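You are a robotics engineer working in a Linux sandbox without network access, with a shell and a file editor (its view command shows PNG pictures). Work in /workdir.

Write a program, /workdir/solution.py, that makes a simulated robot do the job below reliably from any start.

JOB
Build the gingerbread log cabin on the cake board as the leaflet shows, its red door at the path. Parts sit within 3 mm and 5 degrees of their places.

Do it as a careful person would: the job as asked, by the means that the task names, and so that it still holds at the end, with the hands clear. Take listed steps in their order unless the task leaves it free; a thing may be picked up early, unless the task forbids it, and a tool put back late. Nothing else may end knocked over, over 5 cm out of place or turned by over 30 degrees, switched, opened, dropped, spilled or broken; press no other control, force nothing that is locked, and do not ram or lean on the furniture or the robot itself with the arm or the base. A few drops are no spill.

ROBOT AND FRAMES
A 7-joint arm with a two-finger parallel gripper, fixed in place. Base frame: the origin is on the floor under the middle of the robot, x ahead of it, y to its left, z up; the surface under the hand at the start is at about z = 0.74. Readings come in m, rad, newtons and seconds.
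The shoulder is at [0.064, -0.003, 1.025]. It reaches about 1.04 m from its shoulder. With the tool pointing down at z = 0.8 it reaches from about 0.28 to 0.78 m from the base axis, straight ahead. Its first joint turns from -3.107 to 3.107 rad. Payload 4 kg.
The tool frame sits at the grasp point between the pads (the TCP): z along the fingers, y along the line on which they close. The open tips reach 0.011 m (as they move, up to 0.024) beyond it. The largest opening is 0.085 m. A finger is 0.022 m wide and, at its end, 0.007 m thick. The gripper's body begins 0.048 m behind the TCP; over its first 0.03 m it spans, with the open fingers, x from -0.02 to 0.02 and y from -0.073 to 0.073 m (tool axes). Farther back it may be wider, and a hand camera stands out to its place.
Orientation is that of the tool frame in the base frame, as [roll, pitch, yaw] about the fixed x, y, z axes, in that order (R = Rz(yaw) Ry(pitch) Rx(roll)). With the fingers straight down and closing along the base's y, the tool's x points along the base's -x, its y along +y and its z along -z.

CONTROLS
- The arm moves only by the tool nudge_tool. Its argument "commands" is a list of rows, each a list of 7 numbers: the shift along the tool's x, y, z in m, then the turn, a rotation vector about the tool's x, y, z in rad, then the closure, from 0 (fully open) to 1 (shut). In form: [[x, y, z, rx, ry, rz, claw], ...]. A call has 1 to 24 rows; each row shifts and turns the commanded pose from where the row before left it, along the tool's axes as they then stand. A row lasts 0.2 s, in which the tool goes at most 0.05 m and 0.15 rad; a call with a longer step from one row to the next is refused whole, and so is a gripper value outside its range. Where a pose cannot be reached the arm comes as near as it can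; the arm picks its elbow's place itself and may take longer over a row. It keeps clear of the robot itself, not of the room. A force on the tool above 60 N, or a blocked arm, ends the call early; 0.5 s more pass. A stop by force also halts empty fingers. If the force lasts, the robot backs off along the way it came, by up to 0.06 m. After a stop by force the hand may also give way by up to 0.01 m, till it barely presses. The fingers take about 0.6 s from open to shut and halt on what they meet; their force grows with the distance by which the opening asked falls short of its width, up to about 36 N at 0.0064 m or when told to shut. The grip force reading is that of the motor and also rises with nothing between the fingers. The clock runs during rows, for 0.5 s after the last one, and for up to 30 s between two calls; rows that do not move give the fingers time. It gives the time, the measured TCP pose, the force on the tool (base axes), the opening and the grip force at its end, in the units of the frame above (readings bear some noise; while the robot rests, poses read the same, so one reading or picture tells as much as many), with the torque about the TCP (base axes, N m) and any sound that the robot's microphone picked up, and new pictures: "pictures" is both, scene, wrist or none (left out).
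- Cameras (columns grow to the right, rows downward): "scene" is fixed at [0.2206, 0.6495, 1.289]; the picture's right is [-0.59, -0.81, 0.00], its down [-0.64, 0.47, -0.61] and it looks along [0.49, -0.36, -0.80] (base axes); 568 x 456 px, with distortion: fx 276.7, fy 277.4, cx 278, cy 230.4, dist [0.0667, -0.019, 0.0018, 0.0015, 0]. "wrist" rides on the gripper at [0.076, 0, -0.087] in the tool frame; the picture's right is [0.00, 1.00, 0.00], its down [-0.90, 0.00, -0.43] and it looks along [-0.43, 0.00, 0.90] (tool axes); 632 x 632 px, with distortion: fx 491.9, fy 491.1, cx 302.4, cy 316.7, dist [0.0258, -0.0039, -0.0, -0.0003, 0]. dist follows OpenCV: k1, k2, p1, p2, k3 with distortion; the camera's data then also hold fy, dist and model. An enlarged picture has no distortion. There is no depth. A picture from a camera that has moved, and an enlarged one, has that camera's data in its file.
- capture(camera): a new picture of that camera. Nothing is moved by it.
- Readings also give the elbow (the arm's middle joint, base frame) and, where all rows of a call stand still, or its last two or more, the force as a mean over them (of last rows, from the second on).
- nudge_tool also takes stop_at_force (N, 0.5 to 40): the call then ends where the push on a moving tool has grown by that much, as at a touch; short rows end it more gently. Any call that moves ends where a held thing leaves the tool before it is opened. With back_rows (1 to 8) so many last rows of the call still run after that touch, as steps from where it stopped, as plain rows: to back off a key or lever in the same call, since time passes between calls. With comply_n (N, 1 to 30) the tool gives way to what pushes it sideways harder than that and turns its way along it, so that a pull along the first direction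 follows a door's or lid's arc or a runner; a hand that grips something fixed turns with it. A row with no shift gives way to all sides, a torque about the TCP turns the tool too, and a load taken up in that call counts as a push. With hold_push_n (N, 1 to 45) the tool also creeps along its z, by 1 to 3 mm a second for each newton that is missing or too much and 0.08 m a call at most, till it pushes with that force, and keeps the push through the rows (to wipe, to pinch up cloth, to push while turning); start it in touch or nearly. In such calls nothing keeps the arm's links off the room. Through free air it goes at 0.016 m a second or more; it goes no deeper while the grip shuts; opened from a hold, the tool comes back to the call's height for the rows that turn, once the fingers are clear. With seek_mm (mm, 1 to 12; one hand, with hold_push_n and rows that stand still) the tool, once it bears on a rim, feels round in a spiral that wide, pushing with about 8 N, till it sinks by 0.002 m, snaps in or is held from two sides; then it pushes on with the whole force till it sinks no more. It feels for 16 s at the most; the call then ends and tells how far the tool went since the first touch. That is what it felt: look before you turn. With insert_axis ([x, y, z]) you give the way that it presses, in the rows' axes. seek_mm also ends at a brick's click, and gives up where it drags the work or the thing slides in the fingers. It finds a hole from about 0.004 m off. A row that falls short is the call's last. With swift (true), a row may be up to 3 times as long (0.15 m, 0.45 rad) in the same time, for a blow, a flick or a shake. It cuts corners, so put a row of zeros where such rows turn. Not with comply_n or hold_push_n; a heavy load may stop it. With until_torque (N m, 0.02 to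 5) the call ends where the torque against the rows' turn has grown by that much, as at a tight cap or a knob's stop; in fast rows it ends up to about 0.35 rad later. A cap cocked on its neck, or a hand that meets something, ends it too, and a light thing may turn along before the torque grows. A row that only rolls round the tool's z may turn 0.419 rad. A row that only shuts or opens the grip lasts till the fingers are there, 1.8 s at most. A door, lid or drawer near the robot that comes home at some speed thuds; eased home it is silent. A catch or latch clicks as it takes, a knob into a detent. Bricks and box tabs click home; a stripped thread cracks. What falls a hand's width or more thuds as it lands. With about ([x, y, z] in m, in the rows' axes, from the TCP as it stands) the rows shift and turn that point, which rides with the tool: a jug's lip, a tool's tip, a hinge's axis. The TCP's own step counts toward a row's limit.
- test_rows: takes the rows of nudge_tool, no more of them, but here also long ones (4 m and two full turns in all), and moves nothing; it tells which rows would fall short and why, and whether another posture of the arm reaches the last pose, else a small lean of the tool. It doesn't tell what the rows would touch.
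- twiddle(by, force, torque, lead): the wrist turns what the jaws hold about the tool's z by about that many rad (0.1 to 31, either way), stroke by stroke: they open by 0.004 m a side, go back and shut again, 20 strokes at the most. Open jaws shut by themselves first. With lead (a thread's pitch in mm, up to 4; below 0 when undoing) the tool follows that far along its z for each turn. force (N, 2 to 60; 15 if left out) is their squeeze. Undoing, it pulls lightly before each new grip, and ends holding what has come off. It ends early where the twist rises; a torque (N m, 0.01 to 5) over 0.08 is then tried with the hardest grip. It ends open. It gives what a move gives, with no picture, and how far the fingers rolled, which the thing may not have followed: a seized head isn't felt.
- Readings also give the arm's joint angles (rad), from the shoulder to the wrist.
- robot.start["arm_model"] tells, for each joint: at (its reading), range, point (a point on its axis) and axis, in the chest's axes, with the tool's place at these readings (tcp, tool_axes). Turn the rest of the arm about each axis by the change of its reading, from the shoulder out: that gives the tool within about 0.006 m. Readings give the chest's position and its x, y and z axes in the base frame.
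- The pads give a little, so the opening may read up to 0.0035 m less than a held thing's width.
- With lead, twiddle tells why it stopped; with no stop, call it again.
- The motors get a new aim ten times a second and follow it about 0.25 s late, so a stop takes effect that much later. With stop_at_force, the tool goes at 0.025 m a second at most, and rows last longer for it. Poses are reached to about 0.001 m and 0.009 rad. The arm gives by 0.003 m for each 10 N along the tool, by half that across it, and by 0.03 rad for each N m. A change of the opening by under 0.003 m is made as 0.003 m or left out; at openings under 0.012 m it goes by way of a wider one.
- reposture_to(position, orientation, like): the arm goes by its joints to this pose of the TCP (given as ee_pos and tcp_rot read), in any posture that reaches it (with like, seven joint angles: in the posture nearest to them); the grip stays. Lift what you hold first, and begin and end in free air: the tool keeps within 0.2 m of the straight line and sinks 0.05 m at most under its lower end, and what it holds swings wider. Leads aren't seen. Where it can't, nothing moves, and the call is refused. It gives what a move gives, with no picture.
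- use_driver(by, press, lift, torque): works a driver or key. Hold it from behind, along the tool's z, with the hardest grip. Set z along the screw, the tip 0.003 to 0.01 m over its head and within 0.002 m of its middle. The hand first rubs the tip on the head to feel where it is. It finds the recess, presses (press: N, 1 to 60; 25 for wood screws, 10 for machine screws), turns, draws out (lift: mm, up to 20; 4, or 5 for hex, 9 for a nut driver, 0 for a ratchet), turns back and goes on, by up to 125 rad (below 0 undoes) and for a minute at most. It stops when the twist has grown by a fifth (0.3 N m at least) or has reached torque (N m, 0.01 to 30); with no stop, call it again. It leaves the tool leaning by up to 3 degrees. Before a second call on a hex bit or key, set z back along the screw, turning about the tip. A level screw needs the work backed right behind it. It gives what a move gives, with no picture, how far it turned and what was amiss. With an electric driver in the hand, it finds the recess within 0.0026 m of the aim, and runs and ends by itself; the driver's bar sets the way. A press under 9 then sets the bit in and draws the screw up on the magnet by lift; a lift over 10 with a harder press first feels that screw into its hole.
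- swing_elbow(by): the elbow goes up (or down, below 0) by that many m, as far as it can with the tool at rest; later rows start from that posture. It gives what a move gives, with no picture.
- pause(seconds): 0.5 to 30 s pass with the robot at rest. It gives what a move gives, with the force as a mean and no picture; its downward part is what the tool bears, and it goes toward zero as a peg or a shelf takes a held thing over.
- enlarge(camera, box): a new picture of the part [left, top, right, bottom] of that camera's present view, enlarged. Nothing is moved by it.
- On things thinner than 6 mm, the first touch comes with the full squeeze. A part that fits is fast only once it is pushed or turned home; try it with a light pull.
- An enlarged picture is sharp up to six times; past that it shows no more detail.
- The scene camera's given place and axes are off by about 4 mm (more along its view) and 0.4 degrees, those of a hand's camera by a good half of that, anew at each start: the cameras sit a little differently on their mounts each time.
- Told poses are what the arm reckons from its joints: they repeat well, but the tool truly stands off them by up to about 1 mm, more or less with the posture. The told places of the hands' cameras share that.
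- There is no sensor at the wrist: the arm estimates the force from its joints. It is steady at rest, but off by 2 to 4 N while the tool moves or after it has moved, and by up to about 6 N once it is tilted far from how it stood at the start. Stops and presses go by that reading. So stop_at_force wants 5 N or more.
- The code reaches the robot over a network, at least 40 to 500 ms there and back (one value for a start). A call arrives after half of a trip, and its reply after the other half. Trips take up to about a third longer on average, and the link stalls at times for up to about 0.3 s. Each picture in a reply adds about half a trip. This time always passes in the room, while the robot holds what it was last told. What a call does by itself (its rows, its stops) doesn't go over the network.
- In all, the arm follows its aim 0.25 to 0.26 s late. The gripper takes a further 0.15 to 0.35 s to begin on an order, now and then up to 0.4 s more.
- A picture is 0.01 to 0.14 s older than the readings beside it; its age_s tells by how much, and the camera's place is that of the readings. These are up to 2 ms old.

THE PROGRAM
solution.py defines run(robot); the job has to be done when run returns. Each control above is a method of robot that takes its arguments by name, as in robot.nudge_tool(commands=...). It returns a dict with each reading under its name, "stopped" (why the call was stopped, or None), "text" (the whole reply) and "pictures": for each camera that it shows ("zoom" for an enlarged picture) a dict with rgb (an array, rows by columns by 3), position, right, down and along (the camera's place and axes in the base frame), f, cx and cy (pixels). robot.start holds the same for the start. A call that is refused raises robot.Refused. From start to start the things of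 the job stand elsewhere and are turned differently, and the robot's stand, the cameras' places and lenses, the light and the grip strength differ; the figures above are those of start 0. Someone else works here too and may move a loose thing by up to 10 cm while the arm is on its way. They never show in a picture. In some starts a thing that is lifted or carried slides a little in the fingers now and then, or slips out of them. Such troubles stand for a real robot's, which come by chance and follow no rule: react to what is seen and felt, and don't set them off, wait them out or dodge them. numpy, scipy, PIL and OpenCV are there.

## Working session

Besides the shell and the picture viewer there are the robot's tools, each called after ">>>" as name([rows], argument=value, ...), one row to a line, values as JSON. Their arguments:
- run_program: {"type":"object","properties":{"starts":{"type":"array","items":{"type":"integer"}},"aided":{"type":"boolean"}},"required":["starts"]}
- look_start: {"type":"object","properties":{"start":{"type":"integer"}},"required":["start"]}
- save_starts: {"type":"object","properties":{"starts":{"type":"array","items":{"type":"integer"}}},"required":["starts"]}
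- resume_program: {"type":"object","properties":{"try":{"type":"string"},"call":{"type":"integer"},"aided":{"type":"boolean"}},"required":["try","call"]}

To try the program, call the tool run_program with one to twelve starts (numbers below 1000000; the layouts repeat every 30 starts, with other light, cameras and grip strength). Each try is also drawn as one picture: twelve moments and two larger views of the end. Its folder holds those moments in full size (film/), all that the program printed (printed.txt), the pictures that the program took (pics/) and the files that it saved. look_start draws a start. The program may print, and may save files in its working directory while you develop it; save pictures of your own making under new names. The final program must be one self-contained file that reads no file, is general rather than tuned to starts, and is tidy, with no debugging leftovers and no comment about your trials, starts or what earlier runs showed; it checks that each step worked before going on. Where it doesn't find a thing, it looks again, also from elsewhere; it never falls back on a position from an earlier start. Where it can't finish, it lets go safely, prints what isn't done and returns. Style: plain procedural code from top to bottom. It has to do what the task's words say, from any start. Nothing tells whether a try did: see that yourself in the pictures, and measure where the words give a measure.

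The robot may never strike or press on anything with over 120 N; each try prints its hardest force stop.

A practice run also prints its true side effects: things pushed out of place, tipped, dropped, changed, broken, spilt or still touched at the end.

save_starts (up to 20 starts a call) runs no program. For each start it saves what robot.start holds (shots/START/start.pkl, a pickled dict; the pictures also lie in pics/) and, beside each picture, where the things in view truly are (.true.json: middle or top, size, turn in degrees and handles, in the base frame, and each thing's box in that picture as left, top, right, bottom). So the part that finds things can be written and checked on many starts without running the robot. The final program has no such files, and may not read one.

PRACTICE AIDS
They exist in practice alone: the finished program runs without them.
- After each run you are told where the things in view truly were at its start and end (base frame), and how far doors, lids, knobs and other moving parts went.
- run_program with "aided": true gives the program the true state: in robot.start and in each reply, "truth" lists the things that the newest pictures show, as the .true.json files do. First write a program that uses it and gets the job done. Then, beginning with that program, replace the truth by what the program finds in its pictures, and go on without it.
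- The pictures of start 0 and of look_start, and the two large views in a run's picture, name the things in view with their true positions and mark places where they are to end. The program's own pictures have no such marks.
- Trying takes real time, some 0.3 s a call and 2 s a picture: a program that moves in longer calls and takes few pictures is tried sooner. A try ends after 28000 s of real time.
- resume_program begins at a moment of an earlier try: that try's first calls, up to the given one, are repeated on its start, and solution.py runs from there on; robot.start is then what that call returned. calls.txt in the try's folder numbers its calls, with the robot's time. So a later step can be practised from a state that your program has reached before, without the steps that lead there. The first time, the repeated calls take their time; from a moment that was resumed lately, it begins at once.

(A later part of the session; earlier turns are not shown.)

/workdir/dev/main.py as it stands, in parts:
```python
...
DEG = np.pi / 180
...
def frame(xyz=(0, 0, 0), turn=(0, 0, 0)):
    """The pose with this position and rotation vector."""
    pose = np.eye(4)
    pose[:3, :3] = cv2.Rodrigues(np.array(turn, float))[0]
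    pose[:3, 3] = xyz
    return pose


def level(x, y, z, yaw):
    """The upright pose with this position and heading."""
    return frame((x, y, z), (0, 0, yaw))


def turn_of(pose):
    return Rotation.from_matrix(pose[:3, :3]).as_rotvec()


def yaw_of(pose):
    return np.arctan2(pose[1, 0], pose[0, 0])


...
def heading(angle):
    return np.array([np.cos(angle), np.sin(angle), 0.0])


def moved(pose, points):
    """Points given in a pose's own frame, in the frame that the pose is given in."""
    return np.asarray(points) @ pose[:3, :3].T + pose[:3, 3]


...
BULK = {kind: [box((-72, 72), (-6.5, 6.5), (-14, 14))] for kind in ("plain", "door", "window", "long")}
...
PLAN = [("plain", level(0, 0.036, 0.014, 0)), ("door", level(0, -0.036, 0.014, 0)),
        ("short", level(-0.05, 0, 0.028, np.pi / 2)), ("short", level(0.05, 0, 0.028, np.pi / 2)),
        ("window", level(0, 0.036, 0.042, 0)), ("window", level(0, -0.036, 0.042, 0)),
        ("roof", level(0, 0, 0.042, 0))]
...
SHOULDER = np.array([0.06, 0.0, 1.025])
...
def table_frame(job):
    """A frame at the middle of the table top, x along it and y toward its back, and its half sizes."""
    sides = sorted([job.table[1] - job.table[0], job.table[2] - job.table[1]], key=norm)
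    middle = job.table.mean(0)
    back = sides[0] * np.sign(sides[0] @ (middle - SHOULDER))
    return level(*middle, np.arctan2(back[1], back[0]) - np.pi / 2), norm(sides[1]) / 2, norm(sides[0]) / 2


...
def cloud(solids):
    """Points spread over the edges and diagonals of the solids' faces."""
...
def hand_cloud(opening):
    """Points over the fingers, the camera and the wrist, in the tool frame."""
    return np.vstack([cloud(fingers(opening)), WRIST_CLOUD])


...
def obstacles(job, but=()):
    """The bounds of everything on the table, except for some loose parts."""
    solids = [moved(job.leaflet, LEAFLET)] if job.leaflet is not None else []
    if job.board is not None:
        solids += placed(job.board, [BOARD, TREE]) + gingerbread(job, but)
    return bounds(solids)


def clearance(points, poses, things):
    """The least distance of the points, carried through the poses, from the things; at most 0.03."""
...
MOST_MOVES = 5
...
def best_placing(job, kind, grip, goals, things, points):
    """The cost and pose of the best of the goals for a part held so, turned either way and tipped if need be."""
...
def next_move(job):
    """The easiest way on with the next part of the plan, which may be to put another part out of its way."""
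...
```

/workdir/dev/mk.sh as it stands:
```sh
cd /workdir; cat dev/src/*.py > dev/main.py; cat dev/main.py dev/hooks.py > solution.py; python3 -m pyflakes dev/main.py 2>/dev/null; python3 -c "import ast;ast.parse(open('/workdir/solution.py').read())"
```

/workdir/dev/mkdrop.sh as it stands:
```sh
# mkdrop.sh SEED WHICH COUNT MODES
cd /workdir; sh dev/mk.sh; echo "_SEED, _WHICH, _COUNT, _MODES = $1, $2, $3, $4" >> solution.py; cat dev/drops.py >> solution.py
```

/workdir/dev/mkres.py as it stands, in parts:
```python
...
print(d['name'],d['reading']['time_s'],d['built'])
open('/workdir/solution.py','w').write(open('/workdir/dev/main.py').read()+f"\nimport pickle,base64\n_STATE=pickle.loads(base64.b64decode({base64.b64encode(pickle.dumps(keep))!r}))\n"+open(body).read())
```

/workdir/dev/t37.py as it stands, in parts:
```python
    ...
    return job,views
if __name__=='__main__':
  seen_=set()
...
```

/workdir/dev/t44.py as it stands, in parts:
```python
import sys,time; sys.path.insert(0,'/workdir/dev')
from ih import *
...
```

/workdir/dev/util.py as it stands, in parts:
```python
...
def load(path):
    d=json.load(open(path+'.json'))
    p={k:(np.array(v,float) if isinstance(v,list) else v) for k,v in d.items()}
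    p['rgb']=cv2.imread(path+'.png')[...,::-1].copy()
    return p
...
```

```bash
cd /workdir && cat > dev/plansim.py <<'E'
"""plansim.py MODE first step : plays the planner on every layout, with ideal execution"""
import sys,time,copy,pickle,glob,types,importlib.util; sys.path.insert(0,'/workdir/dev')
import numpy as np
def mod(f):
    s=importlib.util.spec_from_file_location('m',f); m=importlib.util.module_from_spec(s); s.loader.exec_module(m); return m
M=mod(sys.argv[4] if len(sys.argv)>4 else '/workdir/dev/main.py'); globals().update({k:v for k,v in vars(M).items() if not k.startswith('_')})
def layouts():
    L={}
    for f in sorted(glob.glob('/workdir/runs/0[23][08]_*/next_move.pkl')):
        d=pickle.load(open(f,'rb'))[0]
        if len(d['parts'])==7: L[int(f.split('start')[1].split('/')[0])%30]=d
    return L
def step(job):
    log=[]
    for k in range(MOST_MOVES):
        try: w=next_move(job)
        except RuntimeError as e: return log+['FAIL'],False
        part=w['part']; sk=turn_of(w['closing']@inv(w['held']))/DEG
        log.append(f"{part['kind'][0]}{w['cost']:.1f}"+(f"{np.round(sk).astype(int).tolist()}o{w['opening']*1000:.0f}".replace(' ','') if norm(sk)>1 else '')+('X' if w['width']==.031 else '')+('' if w['final'] else '>'))
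        if w['final']:
            job.parts=[p for p in job.parts if p is not part]; job.built+=1; return log,True
        part['pose']=best_placing(job,part['kind'],inv(w['held']),w['goals'],obstacles(job,[part]),hand_cloud(w['width']+.012))[1]
    return log+['NOWHERE'],False
def free(job,part,pose,gap=0.004):
    t,hl,hd=table_frame(job); c=np.abs(moved(inv(t)@pose,np.vstack(BULK[part['kind']]))).max(0)
    return c[0]<hl and c[1]<hd and clearance(cloud(BULK[part['kind']]),[pose],obstacles(job,[part]))>gap
if __name__=='__main__':
    mode=sys.argv[1]; L=layouts(); rng=np.random.default_rng(int(sys.argv[2]))
    for n in sorted(L)[int(sys.argv[2])%2::2]:
        for rep in range(int(sys.argv[3])):
            job=types.SimpleNamespace(**copy.deepcopy(L[n])); out=[]; note=''
            if mode=='plain' and rep:
                for p in job.parts: p['pose']=p['pose']@level(*rng.normal(0,.0008,2),0,rng.normal(0,.005))
            if mode=='moved':
                for _ in range(200):
                    part=job.parts[rng.integers(7)]; pose=frame(rng.uniform(.04,.1)*heading(rng.uniform(0,7)))@part['pose']@level(0,0,0,rng.uniform(-.3,.3))
                    if free(job,part,pose,0.015): part['pose']=pose; note=f"{part['kind']} {np.round(pose[:2,3]*1000)} r{norm(pose[:2,3]-SHOULDER[:2]):.2f} {yaw_of(pose)/DEG:.0f}"; break
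            if mode=='fallen':
                job.built=int(rng.integers(6))
                for kind,_ in PLAN[:job.built]:
                    p=min((p for p in job.parts if p['kind']==kind),key=lambda p:norm(p['pose'][:2,3]-SHOULDER[:2])); job.parts=[q for q in job.parts if q is not p]
                part=max((p for p in job.parts if p['kind']==PLAN[job.built][0]),key=lambda p:norm(p['pose'][:2,3]-SHOULDER[:2]))
                for _ in range(200):
                    pose=frame((*rng.normal(0,.025,2),-.0075))@part['pose']@level(0,0,0,rng.normal(0,.25))@frame(turn=(np.pi/2,0,0))
                    if free(job,part,pose,0.001): part['pose']=pose; note=f"{part['kind']} {np.round(pose[:2,3]*1000)} r{norm(pose[:2,3]-SHOULDER[:2]):.2f} {yaw_of(pose)/DEG:.0f}"; break
                goal=job.built+1
            else: goal=7
            while job.built<goal:
                log,ok=step(job); out+=log
                if not ok: break
            print(n,note,' '.join(out),flush=True)
E
export OMP_NUM_THREADS=1 OPENBLAS_NUM_THREADS=1
(python3 dev/plansim.py plain 0 1 > dev/p0.txt & python3 dev/plansim.py plain 1 1 > dev/p1.txt; wait); (python3 dev/plansim.py plain 0 1 dev/good_033.py > dev/q0.txt & python3 dev/plansim.py plain 1 1 dev/good_033.py > dev/q1.txt; wait); sort -n dev/p0.txt dev/p1.txt > dev/p.txt; sort -n dev/q0.txt dev/q1.txt > dev/q.txt; cat dev/p.txt; echo; diff dev/q.txt dev/p.txt | grep '^<'
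```

```text
0  p0.9 d0.6 s0.6 s2.3 w0.6 w0.6 r0.0
1  p0.6 d1.5 s0.6 s0.9 w0.6 w0.7 r0.0
2  p0.6 d0.6 s0.6 s0.8 w0.6 w0.6 r0.0
3  p1.4 d0.6 s0.7 s3.2 w1.5 w0.6 r0.1
4  p0.6 d0.6 s0.6 r8.2> s5.3> s0.8 w0.6 w0.9 r0.0
5  p0.6 d0.6 s0.6 s0.9 w0.6 w1.1 r0.2
6  p0.6 d1.2 s0.6 s1.1 w0.6 w0.6 r0.0
7  p0.9 d0.6 s0.7 s5.8[-24,0,0]o37 w0.6 w1.5 r2.1
8  p0.6 d0.6 s0.6 s1.2 w0.6 w1.0 r1.2
9  p0.6 d0.6 s0.7 s0.7 w0.6 w2.0 r0.2
10  p0.8 d0.6 s0.6 s1.0 w0.6 w0.6 r0.0
11  p0.6 d0.6 s0.6 s2.8 w0.6 w0.7 r0.0
12  p0.6 d0.6 s0.6 s2.2 w0.6 w0.6 r0.0
13  p0.6 d0.6 s0.6 s4.1> s0.6 w0.8 w1.4 r0.0
14  p0.8 d12.4 s0.6 s3.6 w0.6 w1.4 r0.0
15  p0.6 d0.6 s0.6 s1.3 w0.6 w0.6 r0.0
16  p0.6 d0.6 s0.6 s2.2 w0.6 w0.6 r0.0
17  p0.6 d0.6 s0.6 s0.7 w0.6 w0.7 r0.0
18  p1.4 d0.6 s0.6 r4.9> s1.9 w0.6 w0.6 r0.0
19  p0.6 d0.6 s0.6 s0.9 w0.6 w1.8 r0.0
20  p0.6 d0.6 s0.6 s0.9 w0.6 w0.8 r0.0
21  p0.6 d0.6 s0.6 s2.4 w0.6 w0.7 r0.0
22  p0.8 d0.9 s0.6 s7.0[16,0,0]o35 w0.7 w0.7 r0.5
23  p0.9 d0.6 s0.6 s2.4 w1.0 w0.8 r0.3
24  p0.6 d0.6 s0.6 s1.5 w0.6 w1.4 r0.1
25  p0.7 d0.6 s0.6 s4.1> s0.7 w0.6 w0.9 r5.6X> r0.0
26  p0.9 d0.6 s0.6 s3.8> s0.7 w0.6 w0.6 r0.0
27  p1.9 d0.6 s0.6 s1.1 w0.6 w0.6 r0.0
28  p0.6 d0.6 s0.6 s4.6[-16,0,0]o39 w0.6 w0.6 r0.0
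29  p0.6 d0.6 s0.6 s1.8 w0.6 w1.3 r0.0

< 7  p0.9 d0.6 s0.7 s5.6[-24,0,0]o37 w0.6 w1.5 r2.1
< 25  p0.7 d0.6 s0.6 s4.1> s0.7 w0.6 w0.9 r15.2
< 28  p0.6 d0.6 s0.6 s4.6[-16,0,0]o35 w0.6 w0.6 r0.0
```

```bash
cd /workdir && export OMP_NUM_THREADS=1 OPENBLAS_NUM_THREADS=1
run(){ (python3 dev/plansim.py $1 2 $2 > dev/p0.txt & python3 dev/plansim.py $1 3 $2 > dev/p1.txt; wait); sort -n dev/p0.txt dev/p1.txt > dev/sim_$1.txt; echo "== $1: $(wc -l < dev/sim_$1.txt) cases"; grep 'FAIL\|NOWHERE' dev/sim_$1.txt; }
time run plain 4; time run moved 8
```

```text
== plain: 120 cases
Still running in the background as job /tmp/bash_jobs.1000/f2c44204b800 (pid 9994).
real	4m34.623s
user	5m35.819s
sys	0m0.156s
```

```bash
cd /workdir && cat /tmp/bash_jobs.1000/f2c44204b800/stdout; grep '^14 \|^4 ' dev/sim_plain.txt; export OMP_NUM_THREADS=1 OPENBLAS_NUM_THREADS=1
run(){ (timeout 550 python3 dev/plansim.py $1 2 $2 > dev/p0.txt & timeout 550 python3 dev/plansim.py $1 3 $2 > dev/p1.txt; wait); sort -n dev/p0.txt dev/p1.txt > dev/sim_$1.txt; echo "== $1: $(wc -l < dev/sim_$1.txt) cases"; grep 'FAIL\|NOWHERE' dev/sim_$1.txt; }
run fallen 6
```

```text
== plain: 120 cases
== moved: 240 cases
3 short [1035.  206.] r1.00 159 p1.4 d0.6 s0.7 FAIL
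4  p0.6 d0.6 s0.6 r8.2> s5.3> s0.8 w0.6 w0.9 r0.0
4  p0.6 d0.6 s0.6 r8.2> s5.3> s0.8 w0.6 w0.9 r0.0
4  p0.6 d0.6 s0.6 r8.3> s5.4> s0.8 w0.6 w0.8 r0.0
4  p0.6 d0.6 s0.6 s7.6> s0.6 w0.6 w0.8 r0.0
14  p0.8 d12.4 s0.6 s3.6 w0.6 w1.4 r0.0
14  p0.8 d12.7 s0.6 s3.6 w0.6 w1.4 r0.0
14  p0.8 d17.4 s0.6 s3.6 w0.6 w1.5 r0.0
14  p0.8 d21.5> d0.6 s0.6 s3.6 w0.6 w1.4 r0.0
== fallen: 180 cases
```

```bash
cd /workdir && sh dev/mkdrop.sh 11 "[3]" 1 "['flat']" && python3 -c "import ast;ast.parse(open('solution.py').read())" && echo ok
```

```text
ok
```

>>> run_program(starts=[58,88,37,67,81,82,42,33,46,44,41,30], aided=true)

```text
start 58: the program ran to its end; ended at 445 s after 147 calls; force stops 0; side effects: none; picture: runs/039_start58/film.png
truly, at the start (base frame, m): cake board middle [0.618, 0.296, 0.764], turned -47.0 degrees; door log middle [0.419, 0.402, 0.754], turned -44.0 degrees; long log middle [0.642, 0.098, 0.754], turned 143.0 degrees; short log middle [0.256, 0.516, 0.754], turned -123.0 degrees; window log middle [0.447, 0.277, 0.754], turned 123.0 degrees; short log middle [0.832, -0.049, 0.754], turned -92.0 degrees; window log middle [0.414, 0.551, 0.754], turned -101.0 degrees; cabin roof middle [0.784, 0.121, 0.784], turned -48.0 degrees; cabin leaflet middle [0.748, 0.394, 0.888], turned -45.0 degrees
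truly, at the end (base frame, m): cake board middle [0.618, 0.296, 0.764], turned -47.0 degrees; door log middle [0.592, 0.272, 0.766], turned 133.0 degrees; long log middle [0.644, 0.321, 0.766], turned -46.0 degrees; short log middle [0.583, 0.332, 0.78], turned -136.0 degrees; window log middle [0.592, 0.271, 0.794], turned -46.0 degrees; window log middle [0.643, 0.32, 0.794], turned 134.0 degrees; cabin roof middle [0.618, 0.296, 0.838], turned -46.0 degrees; cabin leaflet middle [0.748, 0.394, 0.888], turned -45.0 degrees
Looking again: a move ended early: the arm fell short.
Looking again: a move ended early: stopped in row 9: the held thing left the tool; the commanded pose is now the measured one.
The cabin is built.

start 88: the program ran to its end; ended at 395 s after 129 calls; force stops 0; side effects: none; picture: runs/039_start88/film.png
truly, at the start (base frame, m): cake board middle [0.618, 0.296, 0.764], turned -47.0 degrees; door log middle [0.419, 0.402, 0.754], turned -44.0 degrees; long log middle [0.642, 0.098, 0.754], turned 143.0 degrees; short log middle [0.256, 0.516, 0.754], turned -123.0 degrees; window log middle [0.447, 0.277, 0.754], turned 123.0 degrees; short log middle [0.832, -0.049, 0.754], turned -92.0 degrees; window log middle [0.414, 0.551, 0.754], turned -101.0 degrees; cabin roof middle [0.784, 0.121, 0.784], turned -48.0 degrees
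truly, at the end (base frame, m): cake board middle [0.618, 0.296, 0.764], turned -47.0 degrees; long log middle [0.644, 0.321, 0.766], turned -47.0 degrees; short log middle [0.585, 0.333, 0.78], turned -137.0 degrees; window log middle [0.592, 0.272, 0.794], turned -47.0 degrees; window log middle [0.644, 0.321, 0.794], turned 133.0 degrees; cabin roof middle [0.618, 0.296, 0.838], turned -47.0 degrees; cabin leaflet middle [0.748, 0.394, 0.888], turned -45.0 degrees
Looking again: a move ended early: the arm fell short.
The cabin is built.

start 37: the program ran to its end; ended at 432 s after 151 calls; force stops 0; side effects: none; picture: runs/039_start37/film.png
truly, at the start (base frame, m): cake board middle [0.651, 0.23, 0.764], turned 151.0 degrees; door log middle [0.459, 0.427, 0.754], turned -54.0 degrees; long log middle [0.772, -0.005, 0.754], turned -44.0 degrees; short log middle [0.399, 0.59, 0.754], turned 105.0 degrees; window log middle [0.384, 0.381, 0.754], turned -46.0 degrees; short log middle [0.883, -0.078, 0.754], turned -96.0 degrees; window log middle [0.534, 0.553, 0.754], turned 29.0 degrees; cabin roof middle [0.934, 0.086, 0.784], turned 141.0 degrees
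truly, at the end (base frame, m): cake board middle [0.651, 0.23, 0.764], turned 151.0 degrees; long log middle [0.634, 0.199, 0.766], turned -29.0 degrees; short log middle [0.696, 0.207, 0.78], turned 61.0 degrees; window log middle [0.635, 0.199, 0.794], turned 151.0 degrees; short log middle [0.608, 0.255, 0.78], turned 61.0 degrees; cabin roof middle [0.652, 0.231, 0.838], turned 151.0 degrees; cabin leaflet middle [0.748, 0.394, 0.888], turned -45.0 degrees
Looking again: the short part has left the fingers.
The cabin is built.

start 67: the program ran to its end; ended at 360 s after 127 calls; force stops 0; side effects: none; picture: runs/039_start67/film.png
truly, at the start (base frame, m): cake board middle [0.651, 0.23, 0.764], turned 151.0 degrees; door log middle [0.459, 0.427, 0.754], turned -54.0 degrees; long log middle [0.772, -0.005, 0.754], turned -44.0 degrees; short log middle [0.399, 0.59, 0.754], turned 105.0 degrees; window log middle [0.384, 0.381, 0.754], turned -46.0 degrees; short log middle [0.883, -0.078, 0.754], turned -96.0 degrees; window log middle [0.534, 0.553, 0.754], turned 29.0 degrees; cabin roof middle [0.934, 0.086, 0.784], turned 141.0 degrees
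truly, at the end (base frame, m): cake board middle [0.651, 0.23, 0.764], turned 151.0 degrees; door log middle [0.669, 0.262, 0.766], turned 151.0 degrees; long log middle [0.634, 0.199, 0.766], turned -29.0 degrees; window log middle [0.634, 0.199, 0.794], turned 151.0 degrees; short log middle [0.608, 0.255, 0.78], turned -119.0 degrees; window log middle [0.669, 0.262, 0.794], turned -29.0 degrees; cabin roof middle [0.651, 0.23, 0.838], turned 151.0 degrees; cabin leaflet middle [0.748, 0.394, 0.888], turned -45.0 degrees
Looking again: a move ended early: the arm fell short.
The cabin is built.

start 81: the program ran to its end; ended at 425 s after 132 calls; force stops 0; side effects: none; picture: runs/039_start81/film.png
truly, at the start (base frame, m): cake board middle [0.621, 0.27, 0.764], turned -43.0 degrees; door log middle [0.459, 0.4, 0.754], turned -69.0 degrees; long log middle [0.682, 0.04, 0.754], turned 162.0 degrees; short log middle [0.304, 0.51, 0.754], turned -176.0 degrees; window log middle [0.356, 0.379, 0.754], turned 159.0 degrees; short log middle [0.893, -0.043, 0.754], turned 44.0 degrees; window log middle [0.447, 0.562, 0.754], turned -113.0 degrees; cabin roof middle [0.805, 0.086, 0.784], turned -44.0 degrees; cabin leaflet middle [0.725, 0.403, 0.888], turned -43.0 degrees
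truly, at the end (base frame, m): cake board middle [0.621, 0.27, 0.764], turned -43.0 degrees; short log middle [0.585, 0.305, 0.78], turned -133.0 degrees; window log middle [0.646, 0.297, 0.794], turned 137.0 degrees; window log middle [0.598, 0.245, 0.794], turned -43.0 degrees; cabin roof middle [0.622, 0.271, 0.838], turned -43.0 degrees; cabin leaflet middle [0.725, 0.403, 0.888], turned -43.0 degrees
Looking again: the short part has left the fingers.
The cabin is built.

start 82: the program ran to its end; ended at 439 s after 140 calls; force stops 0; side effects: none; picture: runs/039_start82/film.png
truly, at the start (base frame, m): cake board middle [0.672, 0.235, 0.764], turned -45.0 degrees; door log middle [0.469, 0.392, 0.754], turned -35.0 degrees; long log middle [0.766, 0.031, 0.754], turned -40.0 degrees; short log middle [0.363, 0.494, 0.754], turned 48.0 degrees; window log middle [0.406, 0.383, 0.754], turned 142.0 degrees; short log middle [0.943, -0.01, 0.754], turned 6.0 degrees; window log middle [0.494, 0.528, 0.754], turned -104.0 degrees; cabin roof middle [0.861, 0.092, 0.784], turned -46.0 degrees
truly, at the end (base frame, m): cake board middle [0.672, 0.235, 0.764], turned -45.0 degrees; door log middle [0.646, 0.21, 0.766], turned 135.0 degrees; long log middle [0.697, 0.261, 0.766], turned -45.0 degrees; short log middle [0.636, 0.27, 0.78], turned 45.0 degrees; window log middle [0.697, 0.261, 0.794], turned -45.0 degrees; window log middle [0.646, 0.21, 0.794], turned 135.0 degrees; cabin roof middle [0.671, 0.236, 0.838], turned -45.0 degrees; cabin leaflet middle [0.812, 0.389, 0.888], turned -46.0 degrees
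Looking again: the roof part is not between the fingers.
Looking again: the short part has left the fingers.
The cabin is built.

start 42: the program ran to its end; ended at 533 s after 170 calls; force stops 0; side effects: none; picture: runs/039_start42/film.png
truly, at the start (base frame, m): cake board middle [0.566, 0.221, 0.764], turned -31.0 degrees; door log middle [0.386, 0.365, 0.754], turned -44.0 degrees; long log middle [0.71, -0.072, 0.754], turned 135.0 degrees; short log middle [0.317, 0.514, 0.754], turned 31.0 degrees; window log middle [0.333, 0.333, 0.754], turned -46.0 degrees; short log middle [0.89, 0.007, 0.754], turned -130.0 degrees; window log middle [0.427, 0.466, 0.754], turned -170.0 degrees; cabin roof middle [0.735, 0.067, 0.784], turned -34.0 degrees
truly, at the end (base frame, m): cake board middle [0.566, 0.221, 0.764], turned -31.0 degrees; short log middle [0.523, 0.247, 0.78], turned 59.0 degrees; window log middle [0.547, 0.191, 0.794], turned 149.0 degrees; window log middle [0.585, 0.252, 0.794], turned 149.0 degrees; cabin roof middle [0.566, 0.221, 0.838], turned -31.0 degrees; cabin leaflet middle [0.735, 0.323, 0.888], turned -42.0 degrees
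Looking again: the short part has left the fingers.
Looking again: the short part does not lie as it was seen.
The cabin is built.

start 33: the program ran to its end; ended at 546 s after 168 calls; force stops 0; side effects: none; picture: runs/039_start33/film.png
truly, at the start (base frame, m): cake board middle [0.703, 0.282, 0.764], turned -44.0 degrees; door log middle [0.383, 0.458, 0.754], turned -122.0 degrees; long log middle [0.749, 0.022, 0.754], turned 121.0 degrees; short log middle [0.491, 0.552, 0.754], turned -163.0 degrees; window log middle [0.483, 0.386, 0.754], turned -23.0 degrees; short log middle [0.963, 0.142, 0.754], turned -9.0 degrees; window log middle [0.567, 0.445, 0.754], turned -48.0 degrees; cabin roof middle [0.842, 0.09, 0.784], turned 139.0 degrees
truly, at the end (base frame, m): cake board middle [0.703, 0.282, 0.764], turned -44.0 degrees; door log middle [0.679, 0.257, 0.766], turned 136.0 degrees; long log middle [0.729, 0.309, 0.766], turned 136.0 degrees; short log middle [0.668, 0.317, 0.78], turned -134.0 degrees; window log middle [0.729, 0.307, 0.794], turned -44.0 degrees; window log middle [0.68, 0.257, 0.794], turned 136.0 degrees; cabin roof middle [0.705, 0.282, 0.838], turned 136.0 degrees; cabin leaflet middle [0.825, 0.397, 0.888], turned -45.0 degrees
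Looking again: the short part has left the fingers.
Looking again: the short part does not lie as it was seen.
The cabin is built.

start 46: the program ran to its end; ended at 453 s after 155 calls; force stops 0; side effects: none; picture: runs/039_start46/film.png
truly, at the start (base frame, m): cake board middle [0.61, 0.25, 0.764], turned -48.0 degrees; door log middle [0.439, 0.392, 0.754], turned -43.0 degrees; long log middle [0.702, 0.011, 0.754], turned -46.0 degrees; short log middle [0.424, 0.573, 0.754], turned 26.0 degrees; window log middle [0.396, 0.362, 0.754], turned -49.0 degrees; short log middle [0.904, -0.057, 0.754], turned -164.0 degrees; window log middle [0.469, 0.445, 0.754], turned -45.0 degrees; cabin roof middle [0.83, 0.086, 0.784], turned -38.0 degrees; cabin leaflet middle [0.745, 0.398, 0.888], turned -45.0 degrees
truly, at the end (base frame, m): cake board middle [0.61, 0.25, 0.764], turned -48.0 degrees; door log middle [0.583, 0.226, 0.766], turned 132.0 degrees; long log middle [0.637, 0.274, 0.766], turned 132.0 degrees; short log middle [0.577, 0.287, 0.78], turned 42.0 degrees; window log middle [0.584, 0.226, 0.794], turned 132.0 degrees; window log middle [0.636, 0.273, 0.794], turned 132.0 degrees; cabin roof middle [0.61, 0.25, 0.838], turned -48.0 degrees; cabin leaflet middle [0.745, 0.398, 0.888], turned -45.0 degrees
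Looking again: the short part has left the fingers.
The cabin is built.

start 44: the program ran to its end; ended at 463 s after 154 calls; force stops 0; side effects: none; picture: runs/039_start44/film.png
truly, at the start (base frame, m): cake board middle [0.582, 0.188, 0.764], turned -60.0 degrees; door log middle [0.423, 0.341, 0.754], turned -45.0 degrees; long log middle [0.764, -0.132, 0.754], turned 144.0 degrees; short log middle [0.402, 0.561, 0.754], turned 91.0 degrees; window log middle [0.419, 0.393, 0.754], turned -45.0 degrees; short log middle [0.885, -0.084, 0.754], turned 33.0 degrees; window log middle [0.504, 0.487, 0.754], turned -127.0 degrees; cabin roof middle [0.774, 0.04, 0.784], turned 168.0 degrees
truly, at the end (base frame, m): cake board middle [0.582, 0.188, 0.764], turned -60.0 degrees; door log middle [0.551, 0.169, 0.766], turned 120.0 degrees; long log middle [0.613, 0.206, 0.766], turned -60.0 degrees; short log middle [0.556, 0.231, 0.78], turned 30.0 degrees; window log middle [0.612, 0.204, 0.794], turned -60.0 degrees; short log middle [0.606, 0.144, 0.78], turned 30.0 degrees; window log middle [0.551, 0.169, 0.794], turned 120.0 degrees; cabin roof middle [0.581, 0.187, 0.838], turned 120.0 degrees; cabin leaflet middle [0.744, 0.323, 0.888], turned -45.0 degrees
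Looking again: a move ended early: the arm fell short.
The cabin is built.

start 41: the program ran to its end; ended at 459 s after 160 calls; force stops 0; side effects: none; picture: runs/039_start41/film.png
truly, at the start (base frame, m): cake board middle [0.489, 0.221, 0.764], turned -62.0 degrees; door log middle [0.32, 0.386, 0.754], turned 130.0 degrees; long log middle [0.636, -0.079, 0.754], turned 148.0 degrees; short log middle [0.287, 0.524, 0.754], turned 72.0 degrees; window log middle [0.26, 0.345, 0.754], turned 118.0 degrees; short log middle [0.889, 0.0, 0.754], turned 21.0 degrees; window log middle [0.374, 0.445, 0.754], turned -82.0 degrees; cabin roof middle [0.683, 0.033, 0.784], turned -39.0 degrees; cabin leaflet middle [0.626, 0.367, 0.888], turned -45.0 degrees
truly, at the end (base frame, m): cake board middle [0.489, 0.221, 0.764], turned -62.0 degrees; door log middle [0.458, 0.204, 0.766], turned -62.0 degrees; long log middle [0.521, 0.238, 0.766], turned -62.0 degrees; short log middle [0.466, 0.265, 0.78], turned 28.0 degrees; window log middle [0.458, 0.204, 0.794], turned -62.0 degrees; short log middle [0.512, 0.176, 0.78], turned 28.0 degrees; window log middle [0.521, 0.237, 0.794], turned 118.0 degrees; cabin roof middle [0.49, 0.22, 0.838], turned -62.0 degrees; cabin leaflet middle [0.626, 0.367, 0.888], turned -45.0 degrees
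Looking again: things round the plain part are not where they were.
Looking again: a move ended early: the arm fell short.
The cabin is built.

start 30: the program ran to its end; ended at 452 s after 163 calls; force stops 0; side effects: none; picture: runs/039_start30/film.png
truly, at the start (base frame, m): cake board middle [0.574, 0.313, 0.764], turned -55.0 degrees; door log middle [0.384, 0.454, 0.754], turned -41.0 degrees; long log middle [0.642, 0.079, 0.754], turned 119.0 degrees; short log middle [0.35, 0.587, 0.754], turned -12.0 degrees; window log middle [0.326, 0.429, 0.754], turned -45.0 degrees; short log middle [0.829, 0.049, 0.754], turned 64.0 degrees; window log middle [0.459, 0.502, 0.754], turned 161.0 degrees; cabin roof middle [0.745, 0.169, 0.784], turned 37.0 degrees
truly, at the end (base frame, m): cake board middle [0.574, 0.313, 0.764], turned -55.0 degrees; door log middle [0.545, 0.292, 0.766], turned 125.0 degrees; long log middle [0.604, 0.334, 0.766], turned -55.0 degrees; short log middle [0.545, 0.354, 0.78], turned -145.0 degrees; window log middle [0.603, 0.334, 0.794], turned 125.0 degrees; short log middle [0.603, 0.273, 0.78], turned 35.0 degrees; window log middle [0.546, 0.293, 0.794], turned -55.0 degrees; cabin roof middle [0.575, 0.313, 0.838], turned -55.0 degrees; cabin leaflet middle [0.712, 0.43, 0.888], turned -45.0 degrees
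Looking again: the short part has left the fingers.
The cabin is built.
```

```bash
cd /workdir && for r in runs/039_*; do echo "--- $r"; grep -a "FORCED\|RAISED\|survey built [1-9]\|next 3\|STRAY" $r/log.txt | cut -c1-210 | sed 's/roof \[[^;]*; //; s/window \[[^;]*; //g; s/; the commanded pose.*//'; done
```

```text
--- runs/039_start30
[ 59/p22  111s] == next 3 short final cost 2.3 pitch 20 skew [0. 0. 0.] open 29
[ 65/p24  120s] FORCED DROP flat short [835.8  42.8 809.5]
[ 67/p24  121s] RAISED in seat : the short part has left the fingers
[ 81/p33  154s] survey built 3 short [855.   33.2] 57 z747 up[0. 1. 0.]
[ 81/p33  157s] == next 3 short MOVE cost 0.0 pitch 90 skew [0. 0. 0.] open 44
[ 94/p35  176s] == next 3 short MOVE cost 3.8 pitch 30 skew [ 0. -0.  0.] open 29
[108/p37  197s] == next 3 short final cost 0.6 pitch 0 skew [0. 0. 0.] open 29
--- runs/039_start33
[ 53/p23  107s] == next 3 short final cost 4.3 pitch 40 skew [-0. -0. -0.] open 29
[ 59/p25  116s] FORCED DROP flat short [960.2 155.6 810.6]
[ 61/p25  118s] RAISED in seat : the short part has left the fingers
[ 78/p35  153s] survey built 3 short [959.  181.3] 5 z749 up[0. 1. 0.]
[ 78/p35  157s] == next 3 roof MOVE cost 10.6 pitch 30 skew [0. 0. 0.] open 39
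[ 89/p37  179s] == next 3 short MOVE cost 7.5 pitch 90 skew [ 0. 45. -0.] open 81
[101/p39  201s] == next 3 short MOVE cost 3.8 pitch 30 skew [ 0. -0.  0.] open 29
[105/p40  206s] RAISED in pick : the short part does not lie as it was seen
[119/p48  236s] survey built 3 short [769.3  42. ] 139
[119/p48  236s] == next 3 short final cost 0.9 pitch 10 skew [-0.  0.  0.] open 29
--- runs/039_start37
[ 52/p22  104s] == next 3 short final cost 5.8 pitch 0 skew [-24.   0.   0.] open 37
[ 58/p24  113s] FORCED DROP flat short [886.5 -79.2 813.7]
[ 60/p24  115s] RAISED in seat : the short part has left the fingers
[ 75/p34  146s] survey built 3 short [898.3 -78.7] 87 z745 up[0. 1. 0.]
[ 75/p34  149s] == next 3 short MOVE cost 5.8 pitch 90 skew [ 0. 45. -0.] open 74
[ 87/p36  167s] == next 3 short MOVE cost 4.4 pitch 50 skew [ 0. -0. -0.] open 29
[100/p38  187s] == next 3 short final cost 0.8 pitch 5 skew [-0.  0. -0.] open 29
--- runs/039_start41
[ 20/p12   51s] RAISED in pick : things round the plain part are not where they were
[ 75/p38  151s] == next 3 short final cost 3.7 pitch -20 skew [-0.  0.  0.] open 29
[ 82/p40  160s] RAISED in move : a move ended early: the arm fell short
[106/p50  204s] survey built 3 short [723.6 -65.8] 135
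[106/p50  204s] == next 3 short final cost 0.6 pitch 0 skew [0. 0. 0.] open 29
--- runs/039_start42
[ 53/p22  106s] == next 3 short final cost 2.2 pitch 40 skew [0. 0. 0.] open 29
[ 59/p24  115s] FORCED DROP flat short [894.9  -2.4 809.1]
[ 61/p24  116s] RAISED in seat : the short part has left the fingers
[ 76/p33  148s] survey built 3 short [907.9 -15.1] 37 z747 up[0. 1. 0.]
[ 76/p33  150s] == next 3 short MOVE cost 0.0 pitch 90 skew [0. 0. 0.] open 44
[ 88/p35  168s] == next 3 short MOVE cost 4.5 pitch 40 skew [0. 0. 0.] open 29
[ 91/p36  173s] RAISED in pick : the short part does not lie as it was seen
[107/p45  207s] STRAY short [752.2 -47.1 799. ]mm [-100.8   41.9  101. ]deg 181/193 138/220 359/2 359/2 359/2 149/237 181/199 122/241
[108/p46  210s] survey built 3 short [752.2 -47.1] -151 z799 up[-1.  0.  0.]
[108/p46  210s] == next 3 short MOVE cost 4.5 pitch 45 skew [0. 0. 0.] open 29
[119/p48  226s] == next 3 short final cost 0.7 pitch 5 skew [0. 0. 0.] open 29
--- runs/039_start44
[ 70/p26  157s] == next 3 short final cost 3.5 pitch -25 skew [ 0. -0. -0.] open 29
[ 77/p28  167s] RAISED in move : a move ended early: the arm fell short
[101/p38  209s] survey built 3 short [ 759.3 -107.8] 135
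[101/p38  210s] == next 3 short final cost 0.8 pitch 5 skew [-0.  0. -0.] open 29
--- runs/039_start46
[ 52/p22  102s] == next 3 short final cost 2.2 pitch 35 skew [ 0. -0.  0.] open 29
[ 58/p24  112s] FORCED DROP flat short [905.5 -67.8 806.2]
[ 60/p24  114s] RAISED in seat : the short part has left the fingers
[ 74/p33  145s] survey built 3 short [907.8 -84.3] 1 z746 up[0. 1. 0.]
[ 74/p33  146s] == next 3 short MOVE cost 0.4 pitch 90 skew [0. 0. 0.] open 44
[ 86/p35  165s] == next 3 short MOVE cost 4.3 pitch 45 skew [0. 0. 0.] open 29
[ 99/p37  188s] == next 3 short final cost 1.0 pitch 15 skew [ 0. -0.  0.] open 29
--- runs/039_start58
[ 52/p21  109s] == next 3 short final cost 4.6 pitch 0 skew [-16.   0.   0.] open 39
[ 58/p23  118s] RAISED in move : a move ended early: the arm fell short
[ 78/p32  159s] survey built 3 short [732.3   2.3] 135
[ 78/p32  159s] == next 3 short final cost 0.6 pitch 0 skew [0. 0. 0.] open 29
[ 96/p39  185s] RAISED in move : a move ended early: stopped in row 9: the held thing left the tool
[109/p47  207s] survey built 4 window [447. 278.] 123
--- runs/039_start67
[ 52/p22  105s] == next 3 short final cost 5.8 pitch 0 skew [-24.   0.   0.] open 37
[ 58/p24  113s] RAISED in move : a move ended early: the arm fell short
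[ 79/p34  157s] survey built 3 short [734.1   5.7] 135
[ 79/p34  157s] == next 3 short final cost 0.6 pitch 0 skew [0. 0. 0.] open 29
--- runs/039_start81
[ 52/p22  108s] == next 3 short final cost 2.4 pitch 40 skew [0. 0. 0.] open 29
[ 58/p24  118s] FORCED DROP flat short [898.1 -52.  807.8]
[ 60/p24  120s] RAISED in seat : the short part has left the fingers
[ 75/p34  155s] survey built 3 short [902.1 -54.7] 31
[ 75/p34  155s] == next 3 short final cost 2.1 pitch 35 skew [ 0. -0.  0.] open 29
--- runs/039_start82
[ 54/p22  114s] == next 3 roof MOVE cost 5.5 pitch 30 skew [-0.  0.  0.] open 39
[ 57/p24  120s] RAISED in pick : the roof part is not between the fingers
[ 72/p34  157s] survey built 3 short [943.1  -9.2] 6
[ 72/p34  157s] == next 3 short final cost 1.8 pitch 35 skew [ 0. -0.  0.] open 29
[ 79/p36  167s] FORCED DROP flat short [940.1  -1.  806.2]
[ 81/p36  168s] RAISED in seat : the short part has left the fingers
[ 92/p44  192s] survey built 3 short [938.2   5.3] 16
[ 92/p44  192s] == next 3 short final cost 1.8 pitch 35 skew [ 0. -0.  0.] open 29
--- runs/039_start88
[ 52/p21  106s] == next 3 short final cost 4.6 pitch 0 skew [-16.   0.   0.] open 39
[ 58/p23  115s] RAISED in move : a move ended early: the arm fell short
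[ 78/p32  156s] survey built 3 short [732.7   0.5] 135
[ 78/p32  156s] == next 3 short final cost 0.6 pitch 0 skew [0. 0. 0.] open 29
```

```bash
cd /workdir && sh dev/mk.sh && cp dev/main.py solution.py && grep -n -i -E "truth|pickle|open\(|imwrite|savez" solution.py; awk 'length>120' solution.py | wc -l; wc -l solution.py; python3 -c "import ast;ast.parse(open('solution.py').read())"; cat dev/chk.py
```

```text
0
1417 solution.py
"""chk.py < reply text: offsets of the parts from their places, from the 'truly, at the end' lines"""
import sys,re,numpy as np
np.set_printoptions(precision=1,suppress=True,linewidth=200)
slots=[('long log',0,36,766,0),('door log',0,-36,766,0),('short log',-50,0,780,90),('short log',50,0,780,90),('window log',0,36,794,0),('window log',0,-36,794,0),('cabin roof',0,0,838,0)]
for line in sys.stdin:
    if ':' not in line: continue
    tag=line.split()[0]
    T=[(n.strip(),np.array([float(x),float(y),float(z)])*1000,float(t)) for n,x,y,z,t in re.findall(r'([a-z ]+) middle \[([-\d.]+), ([-\d.]+), ([-\d.]+)\], turned ([-\d.]+)',line)]
    B=[t for t in T if t[0]=='cake board'][0]; a=np.radians(B[2]); R=np.array([[np.cos(a),np.sin(a)],[-np.sin(a),np.cos(a)]])
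    out=[];ang=[]
    for n,x,y,z,t in slots:
        c=[(np.linalg.norm(np.r_[R@(p[:2]-B[1][:2]),p[2]]-(x,y,z)),abs((u-B[2]-t+90)%180-90)) for m,p,u in T if m==n]
        c=min(c) if c else None
        out.append('  - ' if c is None or c[0]>30 else '%4.1f'%c[0]); ang.append(0 if c is None or c[0]>30 else c[1])
    print(tag,'mm',' '.join(out),'max deg',max(ang))
```

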